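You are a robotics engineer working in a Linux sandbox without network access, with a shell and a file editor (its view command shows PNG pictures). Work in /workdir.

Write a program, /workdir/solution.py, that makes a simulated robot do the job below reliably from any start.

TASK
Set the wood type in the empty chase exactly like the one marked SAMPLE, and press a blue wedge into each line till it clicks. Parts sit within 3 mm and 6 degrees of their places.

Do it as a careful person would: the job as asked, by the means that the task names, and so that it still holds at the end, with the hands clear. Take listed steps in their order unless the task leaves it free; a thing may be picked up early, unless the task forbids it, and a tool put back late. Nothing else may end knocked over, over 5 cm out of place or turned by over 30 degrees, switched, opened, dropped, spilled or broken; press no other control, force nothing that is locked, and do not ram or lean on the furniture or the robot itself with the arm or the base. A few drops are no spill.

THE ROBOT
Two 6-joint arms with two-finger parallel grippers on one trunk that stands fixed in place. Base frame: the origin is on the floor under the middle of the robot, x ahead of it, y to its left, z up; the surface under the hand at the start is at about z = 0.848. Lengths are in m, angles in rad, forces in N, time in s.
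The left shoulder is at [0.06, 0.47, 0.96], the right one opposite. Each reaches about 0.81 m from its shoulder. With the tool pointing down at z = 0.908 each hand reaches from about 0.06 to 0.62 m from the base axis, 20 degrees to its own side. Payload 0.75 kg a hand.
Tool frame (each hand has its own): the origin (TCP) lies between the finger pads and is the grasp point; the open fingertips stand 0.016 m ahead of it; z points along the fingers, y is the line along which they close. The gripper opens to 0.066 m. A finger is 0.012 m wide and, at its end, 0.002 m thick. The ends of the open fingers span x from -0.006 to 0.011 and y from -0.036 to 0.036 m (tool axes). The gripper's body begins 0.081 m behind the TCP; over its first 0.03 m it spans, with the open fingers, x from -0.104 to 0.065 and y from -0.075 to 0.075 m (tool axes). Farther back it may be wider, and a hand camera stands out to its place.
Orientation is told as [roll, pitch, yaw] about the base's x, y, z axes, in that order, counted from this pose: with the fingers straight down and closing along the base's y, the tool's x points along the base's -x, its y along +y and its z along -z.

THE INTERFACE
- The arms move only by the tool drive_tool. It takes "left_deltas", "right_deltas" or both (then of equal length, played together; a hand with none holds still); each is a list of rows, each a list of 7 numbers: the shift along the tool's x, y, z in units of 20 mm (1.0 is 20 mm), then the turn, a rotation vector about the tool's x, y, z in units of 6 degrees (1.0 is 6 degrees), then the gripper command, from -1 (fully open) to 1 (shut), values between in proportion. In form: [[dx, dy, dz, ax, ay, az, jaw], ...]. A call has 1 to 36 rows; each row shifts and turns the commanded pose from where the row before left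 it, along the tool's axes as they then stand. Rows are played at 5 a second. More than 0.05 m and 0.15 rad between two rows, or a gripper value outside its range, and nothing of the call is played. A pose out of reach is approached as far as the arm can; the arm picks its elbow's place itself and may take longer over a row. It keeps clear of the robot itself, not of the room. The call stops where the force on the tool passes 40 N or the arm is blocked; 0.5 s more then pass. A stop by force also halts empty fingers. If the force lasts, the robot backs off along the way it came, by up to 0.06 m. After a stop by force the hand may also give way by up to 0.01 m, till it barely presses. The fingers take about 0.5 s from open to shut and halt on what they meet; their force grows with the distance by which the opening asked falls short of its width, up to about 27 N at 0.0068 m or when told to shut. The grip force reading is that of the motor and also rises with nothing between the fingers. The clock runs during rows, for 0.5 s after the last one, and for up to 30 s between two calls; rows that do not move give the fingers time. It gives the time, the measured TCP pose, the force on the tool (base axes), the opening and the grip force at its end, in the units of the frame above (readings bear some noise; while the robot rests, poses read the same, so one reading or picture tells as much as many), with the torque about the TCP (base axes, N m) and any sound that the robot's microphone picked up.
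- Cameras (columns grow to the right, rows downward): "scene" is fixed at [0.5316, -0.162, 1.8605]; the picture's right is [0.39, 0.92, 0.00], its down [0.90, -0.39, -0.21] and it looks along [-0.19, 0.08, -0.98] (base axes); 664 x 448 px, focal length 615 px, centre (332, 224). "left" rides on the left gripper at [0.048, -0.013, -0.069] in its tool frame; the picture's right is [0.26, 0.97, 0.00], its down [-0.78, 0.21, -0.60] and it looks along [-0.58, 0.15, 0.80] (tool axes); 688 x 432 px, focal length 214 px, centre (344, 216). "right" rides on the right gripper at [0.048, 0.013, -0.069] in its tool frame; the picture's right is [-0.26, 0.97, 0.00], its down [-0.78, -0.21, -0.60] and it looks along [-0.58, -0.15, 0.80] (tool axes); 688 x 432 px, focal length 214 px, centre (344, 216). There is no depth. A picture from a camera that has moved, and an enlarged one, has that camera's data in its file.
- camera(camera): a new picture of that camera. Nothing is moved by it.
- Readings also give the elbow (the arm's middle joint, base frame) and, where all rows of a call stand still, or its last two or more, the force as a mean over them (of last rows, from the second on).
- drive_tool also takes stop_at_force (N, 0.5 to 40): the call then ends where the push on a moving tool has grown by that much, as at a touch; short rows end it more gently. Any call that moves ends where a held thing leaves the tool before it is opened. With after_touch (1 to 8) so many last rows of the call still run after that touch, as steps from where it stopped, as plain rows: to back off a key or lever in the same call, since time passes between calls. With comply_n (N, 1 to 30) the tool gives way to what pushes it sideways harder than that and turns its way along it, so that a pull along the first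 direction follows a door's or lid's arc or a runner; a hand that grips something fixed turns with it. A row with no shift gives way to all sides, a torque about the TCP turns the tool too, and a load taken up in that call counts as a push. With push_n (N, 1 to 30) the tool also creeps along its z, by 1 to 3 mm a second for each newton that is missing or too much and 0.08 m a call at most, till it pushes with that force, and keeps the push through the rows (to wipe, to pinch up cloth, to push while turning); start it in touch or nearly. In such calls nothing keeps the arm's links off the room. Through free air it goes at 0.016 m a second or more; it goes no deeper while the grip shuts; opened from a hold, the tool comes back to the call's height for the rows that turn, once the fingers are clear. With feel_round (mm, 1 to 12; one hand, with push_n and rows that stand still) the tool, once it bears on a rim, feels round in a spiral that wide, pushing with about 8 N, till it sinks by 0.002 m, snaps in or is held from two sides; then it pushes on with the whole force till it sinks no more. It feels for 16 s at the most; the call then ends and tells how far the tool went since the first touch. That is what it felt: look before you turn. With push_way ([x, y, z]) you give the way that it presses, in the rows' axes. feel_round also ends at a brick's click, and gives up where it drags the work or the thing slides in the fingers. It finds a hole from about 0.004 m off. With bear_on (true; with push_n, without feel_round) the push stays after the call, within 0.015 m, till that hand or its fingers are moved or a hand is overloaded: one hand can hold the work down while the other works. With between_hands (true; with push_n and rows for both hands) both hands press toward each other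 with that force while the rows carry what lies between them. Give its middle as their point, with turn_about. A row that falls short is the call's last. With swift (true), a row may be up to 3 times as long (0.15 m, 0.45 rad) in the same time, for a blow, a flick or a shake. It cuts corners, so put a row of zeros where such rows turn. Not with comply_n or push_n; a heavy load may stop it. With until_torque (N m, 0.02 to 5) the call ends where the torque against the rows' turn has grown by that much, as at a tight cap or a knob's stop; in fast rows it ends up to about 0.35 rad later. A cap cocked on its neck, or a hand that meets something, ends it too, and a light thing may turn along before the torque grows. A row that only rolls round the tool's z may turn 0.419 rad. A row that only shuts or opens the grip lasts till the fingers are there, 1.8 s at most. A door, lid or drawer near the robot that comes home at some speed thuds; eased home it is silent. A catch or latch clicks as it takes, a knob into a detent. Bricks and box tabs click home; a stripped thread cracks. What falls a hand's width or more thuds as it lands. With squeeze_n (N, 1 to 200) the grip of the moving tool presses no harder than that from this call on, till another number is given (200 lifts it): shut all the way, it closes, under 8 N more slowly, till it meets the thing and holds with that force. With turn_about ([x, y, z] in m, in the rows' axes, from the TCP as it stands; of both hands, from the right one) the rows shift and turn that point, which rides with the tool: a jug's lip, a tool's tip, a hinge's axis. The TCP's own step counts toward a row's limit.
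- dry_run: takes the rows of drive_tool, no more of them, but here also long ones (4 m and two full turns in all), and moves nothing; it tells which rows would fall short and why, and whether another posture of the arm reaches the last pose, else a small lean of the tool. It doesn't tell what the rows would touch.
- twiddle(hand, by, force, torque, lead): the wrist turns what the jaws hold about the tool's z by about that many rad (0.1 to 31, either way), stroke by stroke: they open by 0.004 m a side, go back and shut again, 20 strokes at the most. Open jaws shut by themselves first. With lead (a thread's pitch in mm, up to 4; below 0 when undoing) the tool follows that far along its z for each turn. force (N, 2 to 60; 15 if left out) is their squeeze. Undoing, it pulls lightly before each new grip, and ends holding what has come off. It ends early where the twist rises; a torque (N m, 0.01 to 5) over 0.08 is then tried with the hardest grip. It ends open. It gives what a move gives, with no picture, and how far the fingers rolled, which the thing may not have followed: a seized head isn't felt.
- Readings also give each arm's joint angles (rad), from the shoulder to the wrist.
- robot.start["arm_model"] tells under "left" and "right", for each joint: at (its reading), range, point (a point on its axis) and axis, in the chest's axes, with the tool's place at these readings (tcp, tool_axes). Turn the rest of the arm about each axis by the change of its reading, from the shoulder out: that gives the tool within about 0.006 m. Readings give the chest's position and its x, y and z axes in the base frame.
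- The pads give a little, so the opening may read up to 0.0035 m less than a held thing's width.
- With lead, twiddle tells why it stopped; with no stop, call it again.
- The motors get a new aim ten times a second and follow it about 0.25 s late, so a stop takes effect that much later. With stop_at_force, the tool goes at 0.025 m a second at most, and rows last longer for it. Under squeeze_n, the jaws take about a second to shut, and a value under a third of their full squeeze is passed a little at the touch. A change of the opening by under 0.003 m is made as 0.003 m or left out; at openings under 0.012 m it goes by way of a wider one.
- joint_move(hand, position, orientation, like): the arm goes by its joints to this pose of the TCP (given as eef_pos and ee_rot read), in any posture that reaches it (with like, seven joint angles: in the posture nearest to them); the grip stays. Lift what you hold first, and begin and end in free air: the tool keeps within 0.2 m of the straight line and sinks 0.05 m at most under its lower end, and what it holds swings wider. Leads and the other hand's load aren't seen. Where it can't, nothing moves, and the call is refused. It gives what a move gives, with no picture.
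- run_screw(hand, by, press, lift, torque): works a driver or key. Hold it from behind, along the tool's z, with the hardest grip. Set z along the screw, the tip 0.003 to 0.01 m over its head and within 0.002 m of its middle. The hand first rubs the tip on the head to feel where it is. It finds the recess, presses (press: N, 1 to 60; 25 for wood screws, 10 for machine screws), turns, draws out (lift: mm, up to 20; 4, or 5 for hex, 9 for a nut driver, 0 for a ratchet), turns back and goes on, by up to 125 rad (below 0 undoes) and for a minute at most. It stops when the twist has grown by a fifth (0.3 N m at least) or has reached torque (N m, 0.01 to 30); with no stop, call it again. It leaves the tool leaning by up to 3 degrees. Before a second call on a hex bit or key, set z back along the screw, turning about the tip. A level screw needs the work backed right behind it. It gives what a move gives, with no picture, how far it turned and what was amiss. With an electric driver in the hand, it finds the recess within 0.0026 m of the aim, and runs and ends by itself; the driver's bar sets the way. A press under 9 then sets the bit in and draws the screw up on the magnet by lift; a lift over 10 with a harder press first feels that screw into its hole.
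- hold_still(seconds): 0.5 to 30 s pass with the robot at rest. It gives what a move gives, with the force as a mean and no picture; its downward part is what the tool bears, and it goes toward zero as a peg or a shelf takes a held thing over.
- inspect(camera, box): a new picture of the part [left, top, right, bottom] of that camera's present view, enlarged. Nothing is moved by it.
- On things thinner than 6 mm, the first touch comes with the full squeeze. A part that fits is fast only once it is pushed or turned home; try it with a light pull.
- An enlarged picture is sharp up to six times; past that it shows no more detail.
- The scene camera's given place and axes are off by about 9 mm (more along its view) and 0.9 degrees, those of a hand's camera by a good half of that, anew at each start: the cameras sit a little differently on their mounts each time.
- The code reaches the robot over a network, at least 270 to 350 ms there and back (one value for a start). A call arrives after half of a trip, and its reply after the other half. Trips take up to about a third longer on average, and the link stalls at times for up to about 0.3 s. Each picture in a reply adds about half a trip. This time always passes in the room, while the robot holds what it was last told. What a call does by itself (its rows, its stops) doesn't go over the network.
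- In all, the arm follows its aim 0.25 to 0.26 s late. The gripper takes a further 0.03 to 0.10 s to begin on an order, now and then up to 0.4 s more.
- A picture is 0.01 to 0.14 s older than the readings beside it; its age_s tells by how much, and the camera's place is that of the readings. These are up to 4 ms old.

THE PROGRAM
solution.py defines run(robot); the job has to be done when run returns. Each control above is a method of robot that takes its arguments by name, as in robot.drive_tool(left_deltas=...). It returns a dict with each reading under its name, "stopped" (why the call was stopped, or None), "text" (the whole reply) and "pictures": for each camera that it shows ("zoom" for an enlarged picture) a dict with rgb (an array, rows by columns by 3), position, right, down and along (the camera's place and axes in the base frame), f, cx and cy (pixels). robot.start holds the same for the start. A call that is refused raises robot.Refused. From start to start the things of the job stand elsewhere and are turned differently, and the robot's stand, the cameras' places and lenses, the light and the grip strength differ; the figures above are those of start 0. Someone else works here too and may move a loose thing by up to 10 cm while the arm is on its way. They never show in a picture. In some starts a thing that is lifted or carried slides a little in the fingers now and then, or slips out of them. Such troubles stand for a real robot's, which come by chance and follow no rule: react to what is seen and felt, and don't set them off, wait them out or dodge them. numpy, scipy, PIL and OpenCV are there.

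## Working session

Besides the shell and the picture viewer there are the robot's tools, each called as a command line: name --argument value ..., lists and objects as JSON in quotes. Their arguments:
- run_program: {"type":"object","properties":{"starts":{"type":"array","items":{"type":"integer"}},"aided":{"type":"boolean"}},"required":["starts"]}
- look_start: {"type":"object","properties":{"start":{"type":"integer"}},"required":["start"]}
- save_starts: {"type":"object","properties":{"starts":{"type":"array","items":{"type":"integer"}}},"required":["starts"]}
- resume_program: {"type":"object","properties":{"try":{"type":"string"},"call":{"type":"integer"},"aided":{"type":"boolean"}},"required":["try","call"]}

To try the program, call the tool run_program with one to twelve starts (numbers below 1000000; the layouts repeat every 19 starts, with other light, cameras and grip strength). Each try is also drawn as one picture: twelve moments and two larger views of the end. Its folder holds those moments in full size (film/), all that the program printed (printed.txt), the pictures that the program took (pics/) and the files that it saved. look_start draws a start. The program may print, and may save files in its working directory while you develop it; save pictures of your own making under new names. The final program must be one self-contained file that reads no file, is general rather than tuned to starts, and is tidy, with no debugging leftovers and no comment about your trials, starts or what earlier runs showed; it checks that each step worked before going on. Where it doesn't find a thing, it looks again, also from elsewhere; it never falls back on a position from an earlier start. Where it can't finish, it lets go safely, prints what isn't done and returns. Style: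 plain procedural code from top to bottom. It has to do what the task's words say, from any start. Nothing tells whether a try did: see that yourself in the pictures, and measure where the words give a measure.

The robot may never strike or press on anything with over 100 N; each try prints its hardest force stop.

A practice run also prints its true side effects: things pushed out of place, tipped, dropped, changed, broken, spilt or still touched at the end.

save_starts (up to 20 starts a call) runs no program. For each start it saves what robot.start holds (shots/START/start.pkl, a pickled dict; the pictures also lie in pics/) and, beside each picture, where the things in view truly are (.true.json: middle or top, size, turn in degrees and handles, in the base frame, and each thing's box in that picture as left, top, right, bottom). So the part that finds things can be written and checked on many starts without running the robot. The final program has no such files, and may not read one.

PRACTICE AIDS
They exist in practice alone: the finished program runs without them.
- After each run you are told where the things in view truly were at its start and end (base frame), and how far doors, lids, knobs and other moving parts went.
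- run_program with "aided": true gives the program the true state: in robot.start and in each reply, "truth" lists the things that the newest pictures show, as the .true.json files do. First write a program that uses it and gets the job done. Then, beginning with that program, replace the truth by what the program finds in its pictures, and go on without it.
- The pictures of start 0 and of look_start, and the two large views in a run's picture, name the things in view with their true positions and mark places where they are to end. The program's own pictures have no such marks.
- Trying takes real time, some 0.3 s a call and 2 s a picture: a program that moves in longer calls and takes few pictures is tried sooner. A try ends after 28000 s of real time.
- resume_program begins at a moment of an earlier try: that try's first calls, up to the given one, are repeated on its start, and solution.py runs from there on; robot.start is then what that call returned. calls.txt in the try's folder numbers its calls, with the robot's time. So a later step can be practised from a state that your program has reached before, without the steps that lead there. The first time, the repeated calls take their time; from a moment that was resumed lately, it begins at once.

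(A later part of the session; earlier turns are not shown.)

```bash
cd /workdir && cat src/p1_base.py
```

```text
"""Copy the SAMPLE forme into the empty chase and lock each line with a wedge.

The scene camera reads the sample and lists the loose parts. The hand cameras measure each
part and the chase from close by. Poses are 4x4 matrices in the base frame. A part's or a
chase's own frame stands under its middle, with x along the line of type and z up.
"""
from types import SimpleNamespace

import cv2
import numpy as np
from scipy import ndimage
from scipy.spatial.transform import Rotation

SIDE = {"left": 1.0, "right": -1.0}
DOWN = np.diag([-1.0, 1.0, -1.0])
UPPER_ARM = np.array([0.0595, 0.0, 0.3])
FOREARM = 0.3
HAND = 0.1998
JOINT_LIMITS = np.array([(-3.0, -1.75, 0.41, -3.0, 0.1, -3.02), (3.0, 1.2, 3.0, 3.0, 2.17, 3.02)])
FRICTION = np.array([0.003, 0.017, 0.007, 0.003, 0.004, 0.004])
STIFFNESS = np.array([100.0, 135.0, 200.0, 80.0, 80.0, 10.0])
FINGERTIP = np.array([0.005, 0.0, 0.0142])
PAD = FINGERTIP - [0.0, 0.0, 0.004]
HAND_CORNERS = np.array([(x, side * y, z) for side in (-1, 1)
                         for x, y, z in ((-0.107, 0.025, -0.095), (0.055, 0.02, -0.075), (0.0, 0.075, -0.081))])

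CHASE_SIZE = np.array([0.1791, 0.1626, 0.016])
CHASE_FLOOR = 0.006
LINE_LENGTH = 0.1515
LINE_WIDTH = 0.031
LINES = (0.052, 0.0, -0.052)
BODY = 0.030
BLOCK_HEIGHT = 0.020
RELIEF = 0.003
WEDGE_WIDTH, WEDGE_FOOT, WEDGE_TAPER, WEDGE_HEIGHT = 0.016, 0.0115, 0.008, 0.0225
TRAY_FLOOR = 0.004
GRAIN = 0.00025
SLACK = 0.0008
WORK_MIDDLE = (0.45, 0.0)

WOOD, DARK, RED, BLUE, GREEN = range(5)


def require(condition, trouble):
    """Give up the present step unless the condition holds."""
    if not condition:
        raise RuntimeError(trouble)


# ---------------------------------------------------------------- geometry

def frame(rotation=np.eye(3), position=(0.0, 0.0, 0.0)):
    pose = np.eye(4)
    pose[:3, :3] = rotation
    pose[:3, 3] = position
    return pose


def shift(x, y, z):
    return frame(position=(x, y, z))


def turn(axis, angle):
    i, j = {"x": (1, 2), "y": (2, 0), "z": (0, 1)}[axis]
    pose = np.eye(4)
    pose[i, i] = pose[j, j] = np.cos(angle)
    pose[j, i] = np.sin(angle)
    pose[i, j] = -pose[j, i]
    return pose


def inverse(pose):
    return frame(pose[:3, :3].T, -pose[:3, :3].T @ pose[:3, 3])


def carry(pose, points):
    return np.asarray(points) @ pose[:3, :3].T + pose[:3, 3]


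def from_twist(twist):
    return frame(cv2.Rodrigues(np.array(twist[3:6], float))[0], twist[:3])


def to_twist(pose):
    return np.r_[pose[:3, 3], Rotation.from_matrix(pose[:3, :3]).as_rotvec()]


def unit(vectors):
    return vectors / np.maximum(np.linalg.norm(vectors, axis=-1, keepdims=True), 1e-12)


def ramp(values, low, high):
    return np.clip((values - low) / (high - low), 0.0, 1.0)


def spaced(start, end, step):
    count = max(2, int(round(np.linalg.norm(np.subtract(end, start)) / step)))
    return np.linspace(start, end, 2 * count + 1)[1::2]


def yaw_of(pose):
    return np.arctan2(pose[1, 0], pose[0, 0])


def distance(a, b):
    return np.linalg.norm(a[:3, 3] - b[:3, 3])


def spread_of(*sigmas):
    return np.diag(np.square(sigmas))


def spread_about(pivot, *sigmas):
    """The covariance of a pose that is uncertain by sigmas along and about the axes of a pivot fixed to it."""
    slopes = np.array([to_twist(pivot @ from_twist(nudge) @ inverse(pivot)) for nudge in 1e-5 * np.eye(6)]).T / 1e-5
    return slopes @ spread_of(*sigmas) @ slopes.T


def shoulder(hand):
    return np.array([0.06, 0.47 * SIDE[hand], 0.96])


def forward(hand, q):
    return (shift(*shoulder(hand)) @ turn("z", q[0]) @ turn("y", q[1]) @ shift(*UPPER_ARM)
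            @ turn("y", q[2]) @ shift(0, 0, FOREARM)
            @ turn("z", q[3]) @ turn("y", q[4]) @ turn("z", q[5]) @ shift(0, 0, HAND))


def joints_for(hand, tools):
    """Joint angles for one tool pose or a stack of them. Beyond its reach the arm points toward the pose."""
    x, y, z = np.moveaxis(tools[..., :3, 3] - HAND * tools[..., :3, 2] - shoulder(hand), -1, 0)
    upper, crank = np.linalg.norm(UPPER_ARM), np.arctan2(UPPER_ARM[0], UPPER_ARM[2])
    bend = np.arccos(np.clip((x * x + y * y + z * z - upper ** 2 - FOREARM ** 2) / (2 * upper * FOREARM), -1, 0.972))
    waist = np.arctan2(y, x)
    pitch = np.arctan2(np.hypot(x, y), z) - np.arctan2(FOREARM * np.sin(bend), upper + FOREARM * np.cos(bend)) + bend
    ahead = np.stack([np.cos(waist) * np.sin(pitch), np.sin(waist) * np.sin(pitch), np.cos(pitch)], axis=-1)
    aside = np.stack([-np.sin(waist), np.cos(waist), np.zeros_like(waist)], axis=-1)
    rest = np.stack([np.cross(aside, ahead), aside, ahead], axis=-2) @ tools[..., :3, :3]
    return np.stack([waist, pitch - bend - crank, bend + crank, np.arctan2(rest[..., 1, 2], rest[..., 0, 2]),
                     np.arccos(np.clip(rest[..., 2, 2], -1, 1)), np.arctan2(rest[..., 2, 1], -rest[..., 2, 0])], axis=-1)


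# ---------------------------------------------------------------- models of the things

def edge_rows(start, end, first, second, step):
    """Samples of an edge: place, direction and the normals of the two faces that meet there."""
    way = unit(np.subtract(end, start))
    return [(point, way, first, second) for point in spaced(start, end, step)]


def prism(section, depth, colour, step):
    """A convex body whose x-z section, given anticlockwise, is drawn out along y."""
    ends = np.array([[0, -depth / 2, 0], [0, depth / 2, 0]])
    outline = np.array([(x, 0.0, z) for x, z in section])
    following = np.roll(outline, -1, axis=0)
    normals = unit(np.cross([0, 1, 0], following - outline))
    edges, skin = [], []
    for start, end, normal, before in zip(outline, following, normals, np.roll(normals, 1, axis=0)):
        edges += edge_rows(start + ends[0], start + ends[1], normal, before, step)
        for cap in ends:
            edges += edge_rows(start + cap, end + cap, normal, unit(cap), step)
        skin += [(a + b, normal) for a in spaced(start, end, step) for b in spaced(*ends, step)]
    low, high = outline.min(axis=0) + ends[0], outline.max(axis=0) + ends[1]
    for x in spaced(low[0], high[0], step):
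        for z in spaced(low[2], high[2], step):
            if np.all(np.sum(([x, 0, z] - outline) * normals, axis=1) < 0):
                skin += [(cap + [x, 0, z], unit(cap)) for cap in ends]
    model = SimpleNamespace(edges=np.array(edges), skin=np.array(skin), paint=np.full(len(skin), colour),
                            colour=colour, size=high - low, middle=(high + low) / 2, step=step, marks=np.zeros((0, 3)),
                            corners=np.vstack([outline + cap for cap in ends]), symmetric=True, glyph=None)
    model.kind = model.faceless = model
    return model


def box(width, depth, height, colour, step):
    return prism([(-width / 2, 0), (width / 2, 0), (width / 2, height), (-width / 2, height)], depth, colour, step)


def wedge_model():
    half = [(WEDGE_FOOT / 2, 0), (WEDGE_WIDTH / 2, WEDGE_TAPER), (WEDGE_WIDTH / 2, WEDGE_HEIGHT)]
    return prism(half + [(-x, z) for x, z in half[::-1]], BODY, BLUE, 0.0015)


def under_glyph(model, points):
    cells = np.clip((points[:, :2] + model.size[:2] / 2) / GRAIN, 0, np.array(model.glyph.mask.shape) - 1).astype(int)
    return model.glyph.mask[cells[:, 0], cells[:, 1]]


def block_model(glyph, width):
    """A block with its raised glyph. Its faceless twin stands for it while it lies toppled."""
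    model = box(width, BODY, BLOCK_HEIGHT, WOOD, 0.0015)
    model.glyph, model.symmetric = glyph, np.abs(glyph.shape - np.rot90(glyph.shape, 2)).mean() < 0.1
    inked = under_glyph(model, model.skin[:, 0]) & (model.skin[:, 1, 2] > 0.5)
    rim = model.skin[inked, 0] + [0, 0, RELIEF / 2]
    walls = [(point + way * model.step / 2, way) for way in np.array([(1, 0, 0), (0, 1, 0), (-1, 0, 0), (0, -1, 0)])
             for point in rim[~under_glyph(model, rim + way * model.step)]]
    model.paint[inked] = glyph.colour
    model.skin[inked, 0, 2] += RELIEF
    model.skin, model.paint = np.vstack([model.skin, walls]), np.r_[model.paint, np.full(len(walls), glyph.colour)]
    sides = model.skin[:, 1, 2] < 0.5
    model.faceless = SimpleNamespace(**dict(vars(model), skin=model.skin[sides], paint=model.paint[sides]))
    return model


def chase_model():
    """The dark frame with the rims and floors of its three lines and its white label."""
    model = box(*CHASE_SIZE, DARK, 0.004)
    top, up = CHASE_SIZE[2], np.array([0.0, 0.0, 1.0])
    square = np.array([(-1, -1, 0), (1, -1, 0), (1, 1, 0), (-1, 1, 0), (-1, -1, 0)]) / 2
    label_middle, label_size = np.array([0, -0.0743, top]), np.array([0.0702, 0.0117, 1])
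    edges = []
    for y in LINES:
        rim = square * [LINE_LENGTH, LINE_WIDTH, 0] + [0, y, top]
        for start, end in zip(rim, rim[1:]):
            inward, depth = unit(np.cross(up, end - start)), up * (top - CHASE_FLOOR)
            edges += edge_rows(start, end, up, inward, model.step)
            edges += edge_rows(start - depth, end - depth, inward, inward, 2 * model.step)
    label = square * label_size + label_middle
    for start, end in zip(label, label[1:]):
        edges += edge_rows(start, end, up, up, model.step)
    model.edges = np.vstack([model.edges, edges])
    points = model.skin[:, 0]
    on_label = np.all(np.abs(points - label_middle) < label_size / 2, axis=1) & (points[:, 2] == top)
    in_line = (np.abs(points[:, 0]) < LINE_LENGTH / 2) & (np.abs(points[:, 1:2] - LINES).min(axis=1) < LINE_WIDTH / 2)
    model.marks = points[on_label]
    ys = np.sort(np.r_[np.add.outer(LINES, [-LINE_WIDTH / 2, LINE_WIDTH / 2]).ravel(), -CHASE_SIZE[1] / 2, CHASE_SIZE[1] / 2])
    end = box((CHASE_SIZE[0] - LINE_LENGTH) / 2, *CHASE_SIZE[1:], DARK, 0.1)
    model.bars = ([(box(CHASE_SIZE[0], b - a, top, DARK, 0.1), shift(0, (a + b) / 2, 0)) for a, b in ys.reshape(-1, 2)]
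                  + [(end, shift(side * (CHASE_SIZE[0] + LINE_LENGTH) / 4, 0, 0)) for side in (-1, 1)]
                  + [(box(*CHASE_SIZE[:2], CHASE_FLOOR, DARK, 0.1), frame())])
    model.skin, model.paint = model.skin[~on_label & ~in_line], model.paint[~on_label & ~in_line]
    return model


def finger_model(opening):
    """The outline of the two fingertips as the hand's own camera sees it, in the tool frame."""
    outline = np.array([(-0.0089, 0.0025, -0.011), (0.0, 0.0, 0.0142), (0.010, 0.0, 0.0142),
                        (0.010, 0.0017, 0.0142), (0.015, 0.0130, -0.011)])
    edges = []
    for side in (-1, 1):
        points = (outline + [0, opening / 2, 0]) * [1, side, 1]
        for start, end in zip(points, points[1:]):
            edges += [(point, side * unit(end - start)) for point in spaced(start, end, 0.001)]
    return np.array(edges)


def clearance(points, things):
    """How far points lie outside the nearest of the things, each taken as a box."""
    room = np.full(points.shape[:-1], 1.0)
    for model, pose in things:
        room = np.minimum(room, (np.abs(carry(inverse(pose), points) - model.middle) - model.size / 2).max(axis=-1))
    return room


def middle_of(model, pose):
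    return carry(pose, model.middle)


def near(point, things, reach):
    return [thing for thing in things if clearance(point, [thing]) < reach]


def probes(model, eye):
    """Points seen from the eye, the colour to look for at each and whether it should be there."""
    to_eye = unit(eye - model.skin[:, 0])
    share, paint = np.sum(to_eye * model.skin[:, 1], axis=1), model.paint.copy()
    seen = share > 1e-3
    if model.glyph:
        face = np.flatnonzero(seen & (model.skin[:, 1, 2] > 0.5))
        for rise in (RELIEF / 2, RELIEF):
            paint[face[under_glyph(model, model.skin[face, 0] + rise * to_eye[face] / share[face, None])]] = model.glyph.colour
    place, _, first, second = model.edges.transpose(1, 0, 2)
    outer = np.sum((eye - place) * first, axis=1) * np.sum((eye - place) * second, axis=1) < 0
    outer &= np.any(np.abs(place[:, :2]) > model.size[:2] / 2 - 0.005, axis=1)
    beside = [(place + k * model.step * unit(first + second))[outer] for k in (1, 2)]
    beside = np.vstack(beside + [model.marks])
    count = len(beside)
    return (np.vstack([model.skin[seen, 0], beside]), np.r_[paint[seen], np.full(count, model.colour)],
            np.r_[share[seen], -np.ones(count)])


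# ---------------------------------------------------------------- pictures

def colour_maps(rgb):
    """How much each pixel looks like wood, dark grey, red, blue and green, from 0 to 1."""
    smooth = cv2.GaussianBlur(rgb.astype(np.float32) / 255, (0, 0), 0.7)
    hue, sat, value = cv2.split(cv2.cvtColor(smooth, cv2.COLOR_RGB2HSV))
    warm = (hue > 15) & (hue < 55) & (sat > 0.3) & (value > 0.3)
    tint = hue - 14 * (sat - 0.6)
    table_tint = float(np.median(np.r_[tint[warm & (tint < 31) & (sat > 0.55)], np.full(2000, 25.5)]))
    value /= np.percentile(np.r_[value[warm], np.full(200, 0.6)], 75)
    green = ramp(sat, 0.12, 0.22) * ramp(np.abs(hue - 135), 50, 35)
    vivid = sat + 0.2 * ramp(value, 0.6, 0.9) + 0.22 * ramp(hue, 224, 204)
    return cv2.merge([
        ramp(tint - table_tint, 2.5, 6.5) * ramp(hue, 80, 60) * ramp(sat, 0.15, 0.28) * ramp(value, 0.12, 0.2),
        ramp(value, 0.8, 0.6) * ramp(sat * value, 0.22, 0.14) * (1 - green),
        ramp(np.abs(hue - 180), 161, 168) * ramp(sat, 0.3, 0.45),
        ramp(np.abs(hue - 211), 29, 21) * ramp(vivid, 0.48, 0.58) * ramp(value, 0.08, 0.15),
        green])


def view_of(picture):
    axes = Rotation.from_matrix(np.column_stack([picture["right"], picture["down"], picture["along"]]))
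    rgb = np.asarray(picture["rgb"])
    return SimpleNamespace(rgb=rgb, maps=colour_maps(rgb), f=picture["f"],
                           tones=cv2.GaussianBlur(np.sqrt(rgb.astype(np.float32) + 20), (0, 0), 0.7),
                           centre=np.array([picture["cx"], picture["cy"]]) - 0.5,
                           pose=frame(axes.as_matrix(), picture["position"]), tool=None, opening=None)


def project(view, points):
    local = (np.asarray(points) - view.pose[:3, 3]) @ view.pose[:3, :3]
    return local[..., :2] / np.maximum(local[..., 2:], 1e-3) * view.f + view.centre


def sample(image, pixels):
    """The image at pixels laid out as rows by columns by 2."""
    grid = pixels.astype(np.float32)
    layers = [cv2.remap(layer, grid, None, cv2.INTER_LINEAR, borderMode=cv2.BORDER_REPLICATE)
              for layer in cv2.split(image)]
    return np.stack(layers, axis=-1)


def in_picture(view, pixels):
    return np.all((pixels > 2) & (pixels < np.array(view.rgb.shape[1::-1]) - 3), axis=-1)


def top_view(view, pose, half_x, half_y, step):
    """The colour maps on a grid in the x-y plane of a pose, indexed [x, y], and the grid itself."""
    xs, ys = (np.arange(-round(half / step), round(half / step) + 1) * step for half in (half_x, half_y))
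    grid = np.stack(np.meshgrid(xs, ys, [0.0], indexing="ij"), axis=-1)[:, :, 0]
    pixels = project(view, carry(pose, grid))
    return sample(view.maps, pixels) * in_picture(view, pixels)[..., None], grid


def in_sight(view, points, screens):
    """Which points are in the picture and hidden neither by the fingers nor by the screens."""
    eye = view.pose[:3, 3]
    clear = in_picture(view, project(view, points))
    for model, pose in screens:
        start = carry(inverse(pose), eye)
        rays = carry(inverse(pose), points) - start + 1e-9
        bounds = np.array([model.corners.min(axis=0) - 0.003, model.corners.max(axis=0) + 0.003])
        cuts = (bounds[:, None] - start) / rays
        clear &= cuts.min(axis=0).max(axis=1) > np.minimum(cuts.max(axis=0).min(axis=1), 1)
    if view.tool is not None:
        start = carry(inverse(view.tool), eye)
        rays = carry(inverse(view.tool), points) - start
        along = np.clip((np.linspace(-0.05, 0.016, 23)[:, None] - start[2]) / np.maximum(rays[:, 2], 1e-6), 0, 1)
        x, y, z = np.moveaxis(start + along[..., None] * rays, -1, 0)
        back, out = 0.0165 - z, np.abs(y) - view.opening / 2
        clear &= ~np.any((back > 0) & (out > 0.001) & (out < 0.003 + 0.45 * back) & (x > -0.001 - 0.22 * back)
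                         & (x < 0.011 + 0.25 * back + 0.008 * (back > 0.055)), axis=0)
    return clear


# ---------------------------------------------------------------- fitting models to pictures

def probes_in_view(view, things, screens):
    found = []
    for model, pose in things:
        points, paint, weight = probes(model, carry(inverse(pose), view.pose[:3, 3]))
        found.append((carry(pose, points), paint, weight))
    points, paint, weight = (np.concatenate(column) for column in zip(*found))
    clear = in_sight(view, points, screens)
    return points[clear], paint[clear], weight[clear]


def colours_at(maps, columns, rows, paint):
    height, width, layers = maps.shape
    cells = np.clip(rows + 0.5, 0, height - 1).astype(np.int32) * width + np.clip(columns + 0.5, 0, width - 1).astype(np.int32)
    return maps.take(cells * layers + paint)


def likeness(view, model, pose, screens=(), slack=0.0):
    """The share of a model's colours that the picture shows at this pose, or within slack of it."""
    points, paint, weight = probes_in_view(view, [(model, pose)], screens)
    if len(points) < 40:
        return 0.0
    ring = slack * view.f / distance(view.pose, pose) * np.r_[0, np.exp(2j * np.pi * np.arange(6) / 6)][:, None]
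    columns, rows = project(view, points).T
    shown = (colours_at(view.maps, columns + ring.real, rows + ring.imag, paint) - 0.5) * weight
    return 0.5 + shown.max(axis=0).sum() / np.abs(weight).sum()


def fit_colours(view, pose, doubt, things, screens=()):
    """Search, within the covariance doubt, for the pose at which the things' colours fit best."""
    points, paint, weight = probes_in_view(view, things, screens)
    if len(points) < 40:
        return pose
    dice = np.random.default_rng(0)
    chosen = dice.permutation(len(points))[:min(350 * len(things), 700)]
    points = np.c_[carry(inverse(pose), points[chosen]), np.ones(len(chosen))].T.astype(np.float32)
    paint, weight = paint[chosen], (weight[chosen] / np.abs(weight[chosen]).sum()).astype(np.float32)
    root = np.linalg.cholesky(doubt)
    camera = np.c_[np.eye(3, 2) * view.f, [*view.centre, 1]] @ (inverse(view.pose) @ pose)[:3]
    blur = np.sqrt(np.trace(doubt[:3, :3]) / 3) * view.f / max(camera[2, 3], 0.05)
    best, spread = np.zeros((1, 6)), 1.5
    while spread * blur > 1.0 or spread > 0.5:
        size = 2 * int(min(0.4 * spread * blur, 8)) + 1
        maps = cv2.blur(view.maps, (size, size)) if size > 1 else view.maps
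        count = 1500 if spread * blur > 20 else 400
        tries = np.vstack([best, best[dice.integers(len(best), size=count)] + dice.normal(0, spread, (count, 6))])
        twists = tries @ root.T
        moves = np.tile(np.eye(4), (len(tries), 1, 1))
        moves[:, :3, :3], moves[:, :3, 3] = Rotation.from_rotvec(twists[:, 3:]).as_matrix(), twists[:, :3]
        columns, rows, depth = (camera @ moves).astype(np.float32).transpose(1, 0, 2) @ points
        depth = np.maximum(depth, 1e-3)
        score = colours_at(maps, columns / depth, rows / depth, paint) @ weight - 0.002 * np.sum(tries ** 2, axis=1)
        best, spread = tries[np.argsort(-score)[:12]], spread * 0.6
    return pose @ from_twist(root @ best[0])


def find_edges(view, points, ways, reach, colour=None):
    """The nearest clear edge across each model edge: its pixel, the normal and whether there is one."""
    pixels = project(view, points)
    along = unit(project(view, points + 1e-4 * ways) - pixels)
    across = along[:, ::-1] * [-1, 1]
    offsets = np.arange(-reach - 1, reach + 1.01, 0.5)
    line = pixels[:, None] + offsets[:, None] * across[:, None]
    profile = sample(view.tones, np.concatenate([line + k * along[:, None] for k in (-1.5, 0, 1.5)]))
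    profile = profile.reshape(3, len(points), -1, 3).mean(axis=0)
    slope = np.linalg.norm(profile[:, 2:] - profile[:, :-2], axis=2)
    before, here, after = slope[:, :-2], slope[:, 1:-1], slope[:, 2:]
    score = np.minimum(here, 0.8) * (here >= np.maximum(before, after)) * np.exp(-(offsets[2:-2] / reach) ** 2)
    if colour is not None:
        shade = np.ascontiguousarray(view.maps[..., colour])
        score *= 0.15 + 0.85 * sample(shade, line[:, 2:-2] + 2 * across[:, None])[..., 0]
    pick = np.arange(len(points)), score.argmax(axis=1)
    fine = 0.25 * (before[pick] - after[pick]) / np.minimum(before[pick] - 2 * here[pick] + after[pick], -1e-6)
    return pixels + (offsets[2:-2][pick[1]] + fine)[:, None] * across, across, score[pick] > 0.12


def edges_in_view(view, model, pose, screens):
    """The model's visible edges, directed so that the body lies on the positive side of an outline."""
    place, way, first, second = model.edges.transpose(1, 0, 2)
    to_eye = unit(carry(inverse(pose), view.pose[:3, 3]) - place)
    facing = np.sort([np.sum(to_eye * first, axis=1), np.sum(to_eye * second, axis=1)], axis=0)
    shown = ((facing[0] * facing[1] < 0) | (facing[0] > 0.12)) & (np.abs(np.sum(to_eye * way, axis=1)) < 0.93)
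    shown &= in_sight(view, carry(pose, place), screens)
    outward = np.sum(np.cross(to_eye, way) * (first + second), axis=1, keepdims=True)
    return place[shown], (way * np.where(outward < 0, -1, 1))[shown]


def robust_step(gaps, found, reach, stiffness, offset):
    """The twist that closes the gaps (as they are, then with each axis nudged), and the share closed."""
    slopes, step = (gaps[1:] - gaps[0]) / 1e-5, np.zeros(6)
    for _ in range(6):
        weighted = slopes * found / (1 + ((gaps[0] + step @ slopes) * 4 / reach) ** 2)
        step = -np.linalg.solve(weighted @ slopes.T + stiffness, weighted @ gaps[0] + stiffness @ offset)
    return step, np.mean(found & (np.abs(gaps[0] + step @ slopes) < 1.3))


def fit_edges(view, model, pose, expected, doubt, screens, reaches):
    """Draw a pose onto the picture's edges; also gives the share of the edges that were found."""
    stiffness = np.linalg.inv(doubt)
    share = 0.0
    for reach in reaches:
        points, ways = edges_in_view(view, model, pose, screens)
        if len(points) < 20:
            return pose, 0.0
        pixels, across, found = find_edges(view, carry(pose, points), ways @ pose[:3, :3].T, reach,
                                           None if model.colour == DARK else model.colour)
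        gaps = np.array([np.sum((project(view, carry(pose @ from_twist(nudge), points)) - pixels) * across, axis=1)
                         for nudge in np.vstack([np.zeros(6), 1e-5 * np.eye(6)])])
        step, share = robust_step(gaps, found, reach, stiffness, to_twist(inverse(expected) @ pose))
        pose = pose @ from_twist(step)
    return pose, share


def locate(view, model, starts, doubt, screens=(), reaches=(11, 7, 5, 3, 2, 2)):
    """The best edge fit from several starting poses, the first being the expected one.

    Gives the pose and how well, from 0 to 1, the picture shows its edges and colours.
    """
    fits = []
    for start in starts:
        pose, share = fit_edges(view, model, start, starts[0], doubt, screens, reaches)
        fits.append((pose, (share + 2 * likeness(view, model, pose, screens)) / 3))
    return max(fits, key=lambda fit: fit[1])
```

```bash
cd /workdir && cat src/p2_scene.py
```

```text
# ---------------------------------------------------------------- reading the table

def take_view(job, camera, pose, point=None, span=None):
    """A picture from a camera standing at pose, enlarged so that it spans so much round a point."""
    wide = job.robot.start["pictures"][camera]
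    size = np.array(wide["rgb"].shape[1::-1])
    zoom = 1.0
    if point is not None:
        local = carry(inverse(pose), point)
        zoom = min(6.0, size[1] * local[2] / (span * wide["f"]))
    if zoom < 1.15:
        return view_of(job.robot.camera(camera=camera)["pictures"][camera])
    half = size / zoom / 2
    middle = np.clip(local[:2] / local[2] * wide["f"] + [wide["cx"], wide["cy"]], half, size - half)
    corners = [int(round(value)) for value in np.r_[middle - half, middle + half]]
    return view_of(job.robot.inspect(camera=camera, box=corners)["pictures"]["zoom"])


def scene_view(job, point=None, span=None):
    return take_view(job, "scene", job.scene_pose, point, span)


def find_chases(job, view):
    """Rough poses of the chases in a wide view, best first."""
    step, middle = 0.004, shift(*WORK_MIDDLE, job.table)
    top = middle @ shift(0, 0, CHASE_SIZE[2])
    maps, grid = top_view(view, top, 0.4, 0.8, step)
    dark = np.where(in_picture(view, project(view, carry(top, grid))), maps[..., DARK] - 0.5, 0)
    points, _, weight = probes(job.frame, np.array([0.0, 0.0, 1.0]))
    weight = weight / np.where(weight > 0, weight[weight > 0].sum(), -weight[weight < 0].sum())
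    yaws, scores = np.radians(np.arange(0, 360, 4)), []
    for yaw in yaws:
        stencil = np.zeros((73, 73))
        np.add.at(stencil, tuple(np.rint(carry(turn("z", yaw), points)[:, :2].T / step).astype(int) + 36), weight)
        scores.append(cv2.filter2D(dark, -1, stencil, borderType=cv2.BORDER_CONSTANT))
    scores, poses = np.array(scores), []
    while scores.max() > 0.4 and len(poses) < 4:
        k, i, j = np.unravel_index(scores.argmax(), scores.shape)
        poses.append(middle @ shift(*grid[i, j]) @ turn("z", yaws[k]))
        scores[:, np.linalg.norm(grid - grid[i, j], axis=2) < 0.14] = 0
    return poses


def fit_chase(job, view, rough, height_doubt):
    """The pose, label to the front, of a chase near a rough one, and how well it fits from 0 to 1."""
    row = box(LINE_LENGTH - 0.004, BODY - 0.004, BLOCK_HEIGHT, WOOD, 0.05)
    screens = [(row, rough @ shift(0, y, CHASE_FLOOR)) for y in LINES if wood_share(view, rough @ shift(0, y, 0)) > 0.05]
    doubt = spread_of(0.004, 0.004, height_doubt, 1e-5, 1e-5, 0.04)
    pose = fit_colours(view, rough, doubt, [(job.frame, rough)], screens)
    pose = max((pose, pose @ turn("z", np.pi)),
               key=lambda way: np.median(sample(view.tones, project(view, carry(way, job.frame.marks))[None])))
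    return locate(view, job.frame, [pose], doubt, screens, (7, 5, 3, 2, 2))


def wood_share(view, line):
    face = line @ shift(0, 0, CHASE_FLOOR + BLOCK_HEIGHT)
    return top_view(view, face, LINE_LENGTH / 2, BODY / 2, 0.002)[0][..., WOOD].mean()


def find_tray(job, view):
    """Note the middle of the green tray and the points of its floor that are well off the rim."""
    plane = shift(*WORK_MIDDLE, job.table + TRAY_FLOOR)
    maps, grid = top_view(view, plane, 0.35, 0.7, 0.004)
    labels, _ = ndimage.label(ndimage.binary_opening(maps[..., GREEN] > 0.5, np.ones((2, 2))))
    sizes = np.bincount(labels.ravel(), minlength=2)[1:]
    require(sizes.max() > 800, "the tray is not in sight")
    middle, size, angle = cv2.minAreaRect(grid[labels == sizes.argmax() + 1][:, :2].astype(np.float32))
    pose = plane @ shift(*middle, 0) @ turn("z", np.radians(angle))
    xs, ys = (np.linspace(-half, half, int(half / 0.005) + 2) for half in np.abs(np.array(size) / 2 - 0.036))
    job.tray, job.floor = pose[:3, 3], carry(pose, [(x, y, 0) for x in xs for y in ys])
    job.slab = box(*size, TRAY_FLOOR, GREEN, 0.1), pose @ shift(0, 0, -TRAY_FLOOR)


def find_lumps(view, middle, known):
    """Points round the middle where a part may lie, other than on the known things, each with
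    whether it is on the tray. Those on the tray come first."""
    step, plane = 0.0015, shift(*middle) @ shift(0, 0, BLOCK_HEIGHT / 2)
    maps, grid = top_view(view, plane, 0.3, 0.3, step)
    green = maps[..., GREEN] > 0.5
    on_tray = ndimage.binary_fill_holes(green) & ~green
    coloured = ndimage.binary_closing(maps[..., WOOD] + maps[..., BLUE] > 0.4, np.ones((9, 9)))
    covered = np.zeros(view.rgb.shape[:2], np.uint8)
    for model, pose in known:
        cv2.fillConvexPoly(covered, cv2.convexHull(np.rint(project(view, carry(pose, model.corners))).astype(np.int32)), 1)
    free = sample(covered, project(view, carry(plane, grid)))[..., 0] == 0
    depth = ndimage.gaussian_filter(ndimage.distance_transform_edt((on_tray | coloured) & free), 1.5) * step
    lumps = []
    while depth.max() > 0.0035:
        cell = np.unravel_index(depth.argmax(), depth.shape)
        lumps.append((middle + grid[cell], on_tray[cell]))
        depth[np.linalg.norm(grid - grid[cell], axis=2) < depth[cell] + 0.017] = 0
    return sorted(lumps, key=lambda lump: (not lump[1], np.linalg.norm(lump[0] - middle)))


def read_glyphs(view, pose, length):
    """The glyphs on a stretch of type whose foot has this pose, in the order of its x axis."""
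    face, _ = top_view(view, pose @ shift(0, 0, BLOCK_HEIGHT + RELIEF / 2), length / 2, BODY / 2, GRAIN)
    ink = np.pad(face[3:-3, 5:-5, [WOOD, BLUE, GREEN]].sum(axis=2) < 0.5, ((3, 3), (5, 5)))
    labels, count = ndimage.label(ndimage.binary_opening(ink, np.ones((6, 6))))
    glyphs = []
    for k, bounds in enumerate(ndimage.find_objects(labels), 1):
        mask = labels == k
        if mask.sum() * GRAIN ** 2 > 6e-5:
            glyphs.append(SimpleNamespace(
                mask=mask, colour=RED if face[..., RED][mask].mean() > 0.4 else DARK,
                size=np.array(mask[bounds].shape) * GRAIN,
                shape=cv2.resize(mask[bounds].astype(np.float32), (8, 8), interpolation=cv2.INTER_AREA)))
    return glyphs


def glyph_gap(a, b):
    return np.abs(a.shape - b.shape).mean() + 10 * np.abs(a.size - b.size).sum() + (a.colour != b.colour)


def read_line(job, foot):
    """The glyphs of a line from its closed end on, and the end (1 or -1) at which its wedge is."""
    view = scene_view(job, carry(foot, [0, 0, BLOCK_HEIGHT]), 0.175)
    face, grid = top_view(view, foot @ shift(0, 0, WEDGE_HEIGHT), LINE_LENGTH / 2, BODY / 2, 0.001)
    blue = face[..., BLUE].mean(axis=1) > 0.5
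    require(blue.sum() * 0.001 > WEDGE_WIDTH / 2, "a line of the sample shows no wedge")
    wedge_end = int(np.sign(grid[blue, 0, 0].mean()))
    glyphs = read_glyphs(view, foot @ shift(-wedge_end * WEDGE_WIDTH / 2, 0, 0), LINE_LENGTH - WEDGE_WIDTH - 0.001)
    return glyphs[::wedge_end], wedge_end


def greenness(view, pose, half_x, half_y, step):
    """Green over red, which tells the tray from wood even in shadow, on a top view grid."""
    grid = top_view(view, pose, half_x, half_y, step)[1]
    red, green, _ = cv2.split(sample(view.tones, project(view, carry(pose, grid))))
    return green / red, grid


def measure_side(view, pose, rough):
    """How far along a pose's x axis lies the side of a block that is roughly that far out."""
    faces_eye = carry(inverse(pose), view.pose[:3, 3])[0] > rough
    green, grid = greenness(view, pose @ shift(rough, 0, 0.0 if faces_eye else BLOCK_HEIGHT), 0.0025, 0.005, GRAIN / 2)
    rise = np.maximum(np.gradient(green.mean(axis=1)), 1e-6) ** 4
    return rough + rise @ grid[:, 0, 0] / rise.sum()


def read_block(view, point):
    """The block that stands at a point on the tray, read from each side: (glyph, width, body, yaw)."""
    green, grid = greenness(view, shift(*point) @ shift(0, 0, BLOCK_HEIGHT / 2), 0.035, 0.035, GRAIN)
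    wood = ndimage.binary_closing(cv2.blur(green, (3, 3)) < 1.0, np.ones((7, 7)))
    labels, _ = ndimage.label(wood)
    sizes = np.bincount(labels[np.linalg.norm(grid, axis=2) < 0.02], minlength=2)[1:]
    if sizes.max() * GRAIN ** 2 < 1e-4:
        return []
    outline = cv2.convexHull(grid[labels == sizes.argmax() + 1][:, :2].astype(np.float32))[:, 0]
    ray = point - view.pose[:3, 3]
    yaws = np.radians(np.arange(360).reshape(4, 90))
    axes = np.stack([np.cos(yaws), np.sin(yaws)], axis=-1)
    sides = (axes @ outline.T).max(axis=-1) - np.abs(axes @ ray[:2] / ray[2]) * BLOCK_HEIGHT / 2
    k = np.argmin((sides[0] + sides[2]) * (sides[1] + sides[3]))
    poses = [shift(*point) @ turn("z", yaw) for yaw in yaws[:, k]]
    sides = [measure_side(view, pose, rough) for pose, rough in zip(poses, sides[:, k])]
    readings = []
    for quarter, pose in enumerate(poses):
        right, back, left, front = np.roll(sides, -quarter)
        glyphs = read_glyphs(view, pose @ shift((right - left) / 2, (back - front) / 2, 0), left + right)
        readings += [(glyph, left + right, back + front, yaw_of(pose)) for glyph in glyphs]
    return readings


def read_sample(job):
    """Find both chases, read the sample and note, line by line, which kind of part goes where."""
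    job.sample = job.chase = None
    wide = job.before = scene_view(job)
    for rough in find_chases(job, wide):
        if job.sample is None or job.chase is None:
            view = scene_view(job, rough[:3, 3], 0.27)
            pose, fit = max((fit_chase(job, view, rough @ turn("z", yaw), 0.015) for yaw in (0, np.pi / 2)), key=lambda found: found[1])
            if fit > 0.8 and min(wood_share(view, pose @ shift(0, y, 0)) for y in LINES) > 0.1:
                job.sample = pose
            elif fit > 0.8:
                job.chase = pose
    require(job.sample is not None and job.chase is not None, "the two chases are not in sight")
    job.table = job.chase[2, 3]
    texts = [read_line(job, job.sample @ shift(0, y, CHASE_FLOOR)) for y in LINES]

    find_tray(job, wide)
    view = scene_view(job, job.tray, 0.38)
    readings = [reading for point, on_tray in find_lumps(view, job.tray, []) if on_tray
                for reading in read_block(scene_view(job, point, 0.12), point)]
    require(readings, "there is no type on the tray")
    wedge, kinds, lines = wedge_model(), {}, []
    for y, (glyphs, wedge_end) in zip(LINES, texts):
        models = []
        for glyph in glyphs:
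            gaps = [glyph_gap(glyph, other) + 40 * abs(body - BODY) for other, _, body, _ in readings]
            best = int(np.argmin(gaps))
            note("glyph", best, readings[best][1] * 1e3, readings[best][2] * 1e3, np.sort(gaps)[:5] * 100, np.sort([glyph_gap(readings[best][0], readings[k][0]) for k in kinds])[:2] * 100)
            require(gaps[best] < 0.25, "a letter of the sample is not on the tray")
            best = next(k for k in [*kinds, best] if glyph_gap(readings[k][0], readings[best][0]) < 0.12)
            models.append(kinds.setdefault(best, block_model(*readings[best][:2])))
        widths = np.array([model.size[0] for model in models + [wedge]])
        require(abs(widths.sum() - LINE_LENGTH) < 0.008, "a line of the sample was misread")
        widths += (LINE_LENGTH - 0.001 - widths.sum()) / len(widths)
        places = wedge_end * (np.cumsum(widths) - widths / 2 - LINE_LENGTH / 2)
        lines.append([SimpleNamespace(model=model, place=shift(x, y, CHASE_FLOOR), way=wedge_end, filled=False, locked=False)
                      for model, x in zip(models + [wedge], places)])
    job.lines, job.kinds = lines, [wedge, *kinds.values()]
    job.upright = np.angle(sum(np.exp(1j * readings[k][3]) for k, model in kinds.items() if not model.symmetric))


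def parts_set(job, chase):
    return [(slot.model, chase @ slot.place) for line in job.lines for slot in line if slot.filled]


def follow_chase(job, wide):
    """Measure the chase anew, wherever it has got to. Gives a close view of it."""
    view = scene_view(job, job.chase[:3, 3], 0.25)
    pose, fit = fit_chase(job, view, job.chase, 1e-5)
    if fit < 0.8:
        note("CHASE LOST", fit)
        rough = min(find_chases(job, wide), key=lambda rough: distance(rough, job.chase), default=job.chase)
        view = scene_view(job, rough[:3, 3], 0.25)
        pose, fit = max((fit_chase(job, view, rough @ turn("z", yaw), 1e-5) for yaw in (0, np.pi / 2)), key=lambda found: found[1])
    note("chase", pose[:3, 3] * 1e3, np.degrees(yaw_of(pose)), fit)
    require(fit > 0.75, "the chase is not in sight")
    job.chase = pose
    return view


def is_there(job, view, model, pose, screens=()):
    """Whether the picture shows this very kind of part at the pose, the right way round."""
    own = likeness(view, model, pose, screens, SLACK)
    if pose[2, 2] < 0.95:
        return own > 0.8
    rival = max(likeness(view, kind, pose @ turn("z", yaw), screens, SLACK) for kind in job.kinds for yaw in (0, np.pi)
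                if kind is not model or (yaw and not model.symmetric))
    if own < max(0.9, rival - 0.005):
        note("DOUBT", model.size[0] * 1e3, own, rival)
    return own > max(0.86, rival - 0.02)


def check_line(job, view, line):
    """Count a part as set only while it and those before it are seen in their places."""
    sound = True
    for slot in line:
        if slot.filled and sound and not line[-1].locked:
            place = job.chase @ slot.place
            screens = [other for other in parts_set(job, job.chase) if 0.001 < distance(other[1], place) < 0.04]
            pose = fit_colours(view, place, spread_of(0.003, 0.001, 1e-5, 1e-5, 1e-5, 0.01), [(slot.model, place)], screens)
            sound = distance(pose, place) < 0.0026 and is_there(job, view, slot.model, pose, screens)
            note("check" if sound else "UNSOUND", to_twist(inverse(place) @ pose) * 1e3, slot.model.size[0] * 1e3, likeness(view, slot.model, pose, screens))
        slot.filled = slot.filled and sound


def in_chase(chase, point, margin=0.0):
    return np.all(np.abs(carry(inverse(chase), point)[:2]) < CHASE_SIZE[:2] / 2 + margin)


def is_stray(job, part):
    """Whether a loose part is not upright, or lies on a chase or on other parts."""
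    pose = part[1]
    return pose[2, 2] < 0.9999 or pose[2, 3] > job.table + TRAY_FLOOR + 0.001


def solids(job):
    """All that a part may lie on or a finger may meet."""
    return ([(bar, chase @ place) for chase in (job.chase, job.sample) for bar, place in job.frame.bars]
            + [(slot.model, job.sample @ slot.place) for line in job.lines for slot in line]
            + parts_set(job, job.chase) + job.loose)


def let_rest(job, view, model, pose):
    """Slide a pose along the line of sight to the lowest place where it cuts into nothing."""
    middle = middle_of(model, pose)
    points = middle + (carry(pose, model.edges[::2, 0]) - middle) * [0.8, 0.8, 1]
    ray = view.pose[:3, 3] - middle
    slides = np.outer(job.table + np.arange(0, 0.04, 0.001) - points[:, 2].min(), ray / ray[2])
    room = clearance(points + slides[:, None] + [0, 0, 0.0005], near(middle, solids(job) + [job.slab], 0.04))
    return shift(*slides[np.argmax(room.min(axis=1) > 0)]) @ pose


def match(view, model, start, sigmas, screens):
    """Fit a part near a pose that is uncertain by sigmas in the base's axes: (score, model, pose)."""
    doubt = spread_about(frame(start[:3, :3].T, model.middle), *sigmas)
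    start = fit_colours(view, start, doubt, [(model, start)], screens)
    pose, fit = locate(view, model, [start], doubt, screens, (5, 3, 2))
    hidden = 1 - in_sight(view, carry(pose, model.skin[::7, 0]), screens).mean()
    return (fit + 3 * likeness(view, model, pose, screens, SLACK)) / 4 - ramp(hidden, 0.5, 1.5), model, pose


def best_of(matches):
    return max(matches, key=lambda found: found[0])


def match_standing(job, view, point, screens):
    """The best match of an upright part near a point."""
    pose = shift(*point) @ turn("z", job.upright)
    for quarters, slack, swing in ((1, 0.004, 0.8), (4, 0.001, 0.08)):
        score, model, pose = best_of(match(view, kind, pose @ turn("z", quarter * np.pi / 2), (slack, slack, 1e-5, 1e-5, 1e-5, swing), screens)
                                     for kind in job.kinds for quarter in range(quarters))
        pose = let_rest(job, view, model, pose)
    known = yaw_of(job.last_put) if distance(job.last_put, pose) < 0.02 else job.upright
    return score, model, pose @ turn("z", np.pi * (model.symmetric and np.cos(yaw_of(pose) - known) < 0))


def match_toppled(job, view, kind, middle, screens):
    """The best match of a part of this kind that leans or has fallen over near a point."""
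    matches = []
    for tip in (frame(), turn("x", np.pi / 2), turn("y", np.pi / 2), turn("x", np.pi)):
        model = kind if tip[2, 2] > 0.5 else kind.faceless
        for yaw in np.arange(8) * np.pi / 4:
            start = shift(*middle) @ turn("z", yaw) @ tip @ shift(*-model.middle)
            matches.append(match(view, model, start, (0.003, 0.003, 1e-5, 0.15, 0.15, 0.3), screens))
    matches.sort(key=lambda found: -found[0])
    score, model, pose = best_of(matches + [match(view, *found[1:], (0.001, 0.001, 1e-5, 0.2, 0.2, 0.1), screens) for found in matches[:8]])
    return score, model, let_rest(job, view, model, pose)


def identify(job, view, point):
    """The part that lies at a point, as (model, pose), or None."""
    screens = near(point, job.loose + parts_set(job, job.chase), 0.03)
    score, model, pose = match_standing(job, view, point, screens)
    first = score
    if score < 0.93 or model.colour == BLUE:
        kinds = [model] if model.colour == BLUE else [kind for kind in missing(job) if kind.colour == WOOD]
        toppled = [match_toppled(job, view, kind, middle_of(model, pose), screens) for kind in kinds]
        score, model, pose = best_of([(score, model, pose)] + [found for found in toppled
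                                                               if found[0] > score + (0.06 if found[2][2, 2] > 0.95 else 0.02)])
    note("identify", model.size[0] * 1e3, pose[:3, 3] * 1e3, np.degrees(yaw_of(pose)), pose[2, :3], np.array([first, score]) * 100, view=(view, model, pose, screens))
    return (model, pose) if score > 0.85 else None


def missing(job):
    """The kinds of which fewer parts are at hand than are still needed."""
    wanted = [slot.model for line in job.lines for slot in line if not slot.filled]
    at_hand = [model.kind for model, _ in job.loose] + [arm.load.kind for arm in job.arms.values() if arm.load]
    return [kind for kind in job.kinds if sum(model is kind for model in wanted) > sum(model is kind for model in at_hand)]


def find_changes(job, wide):
    """Points of the table that look different since all the parts were last at hand, the plainest first."""
    plane = shift(*WORK_MIDDLE, job.table + TRAY_FLOOR)
    points = carry(plane, top_view(wide, plane, 0.4, 0.8, 0.002)[1])
    pixels = project(wide, points + [0, 0, BLOCK_HEIGHT])
    change = np.abs(sample(wide.maps - job.before.maps, pixels)[..., [WOOD, BLUE]]).sum(axis=2) * in_picture(wide, pixels)
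    change, found = ndimage.gaussian_filter(change, 4), []
    while change.max() > 0.15 and len(found) < 8:
        found.append(points[np.unravel_index(change.argmax(), change.shape)])
        change[np.linalg.norm(points - found[-1], axis=2) < 0.025] = 0
    return found


def examine(job, points, close_view):
    """Look closely at one point after another for as long as parts are missing."""
    for point in points:
        if missing(job) and not near(point + [0, 0, BLOCK_HEIGHT / 2], job.loose, 0.002):
            part = identify(job, close_view(point), point)
            job.loose += [part] if part else []


def survey(job):
    """Look the table over: where the tray and the chase are, what is set and what lies loose."""
    wide = scene_view(job)
    find_tray(job, wide)
    view = follow_chase(job, wide)
    for line in job.lines:
        check_line(job, view, line)
    on_chase = [point for point, _ in find_lumps(view, job.chase[:3, 3] + [0, 0, CHASE_FLOOR], parts_set(job, job.chase))
                if in_chase(job.chase, point)]
    view = scene_view(job, job.tray, 0.38)
    job.loose = [part for part in job.loose if not is_stray(job, part) and is_there(job, view, *part)]
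    for elsewhere in ([], on_chase + find_changes(job, wide)):
        on_tray = [point for point, inside in find_lumps(view, job.tray, job.loose) if inside]
        examine(job, elsewhere + on_tray, lambda point: scene_view(job, point, 0.12))
    if not missing(job):
        job.before = wide
    note("survey", len(job.loose), "missing", len(missing(job)))
```

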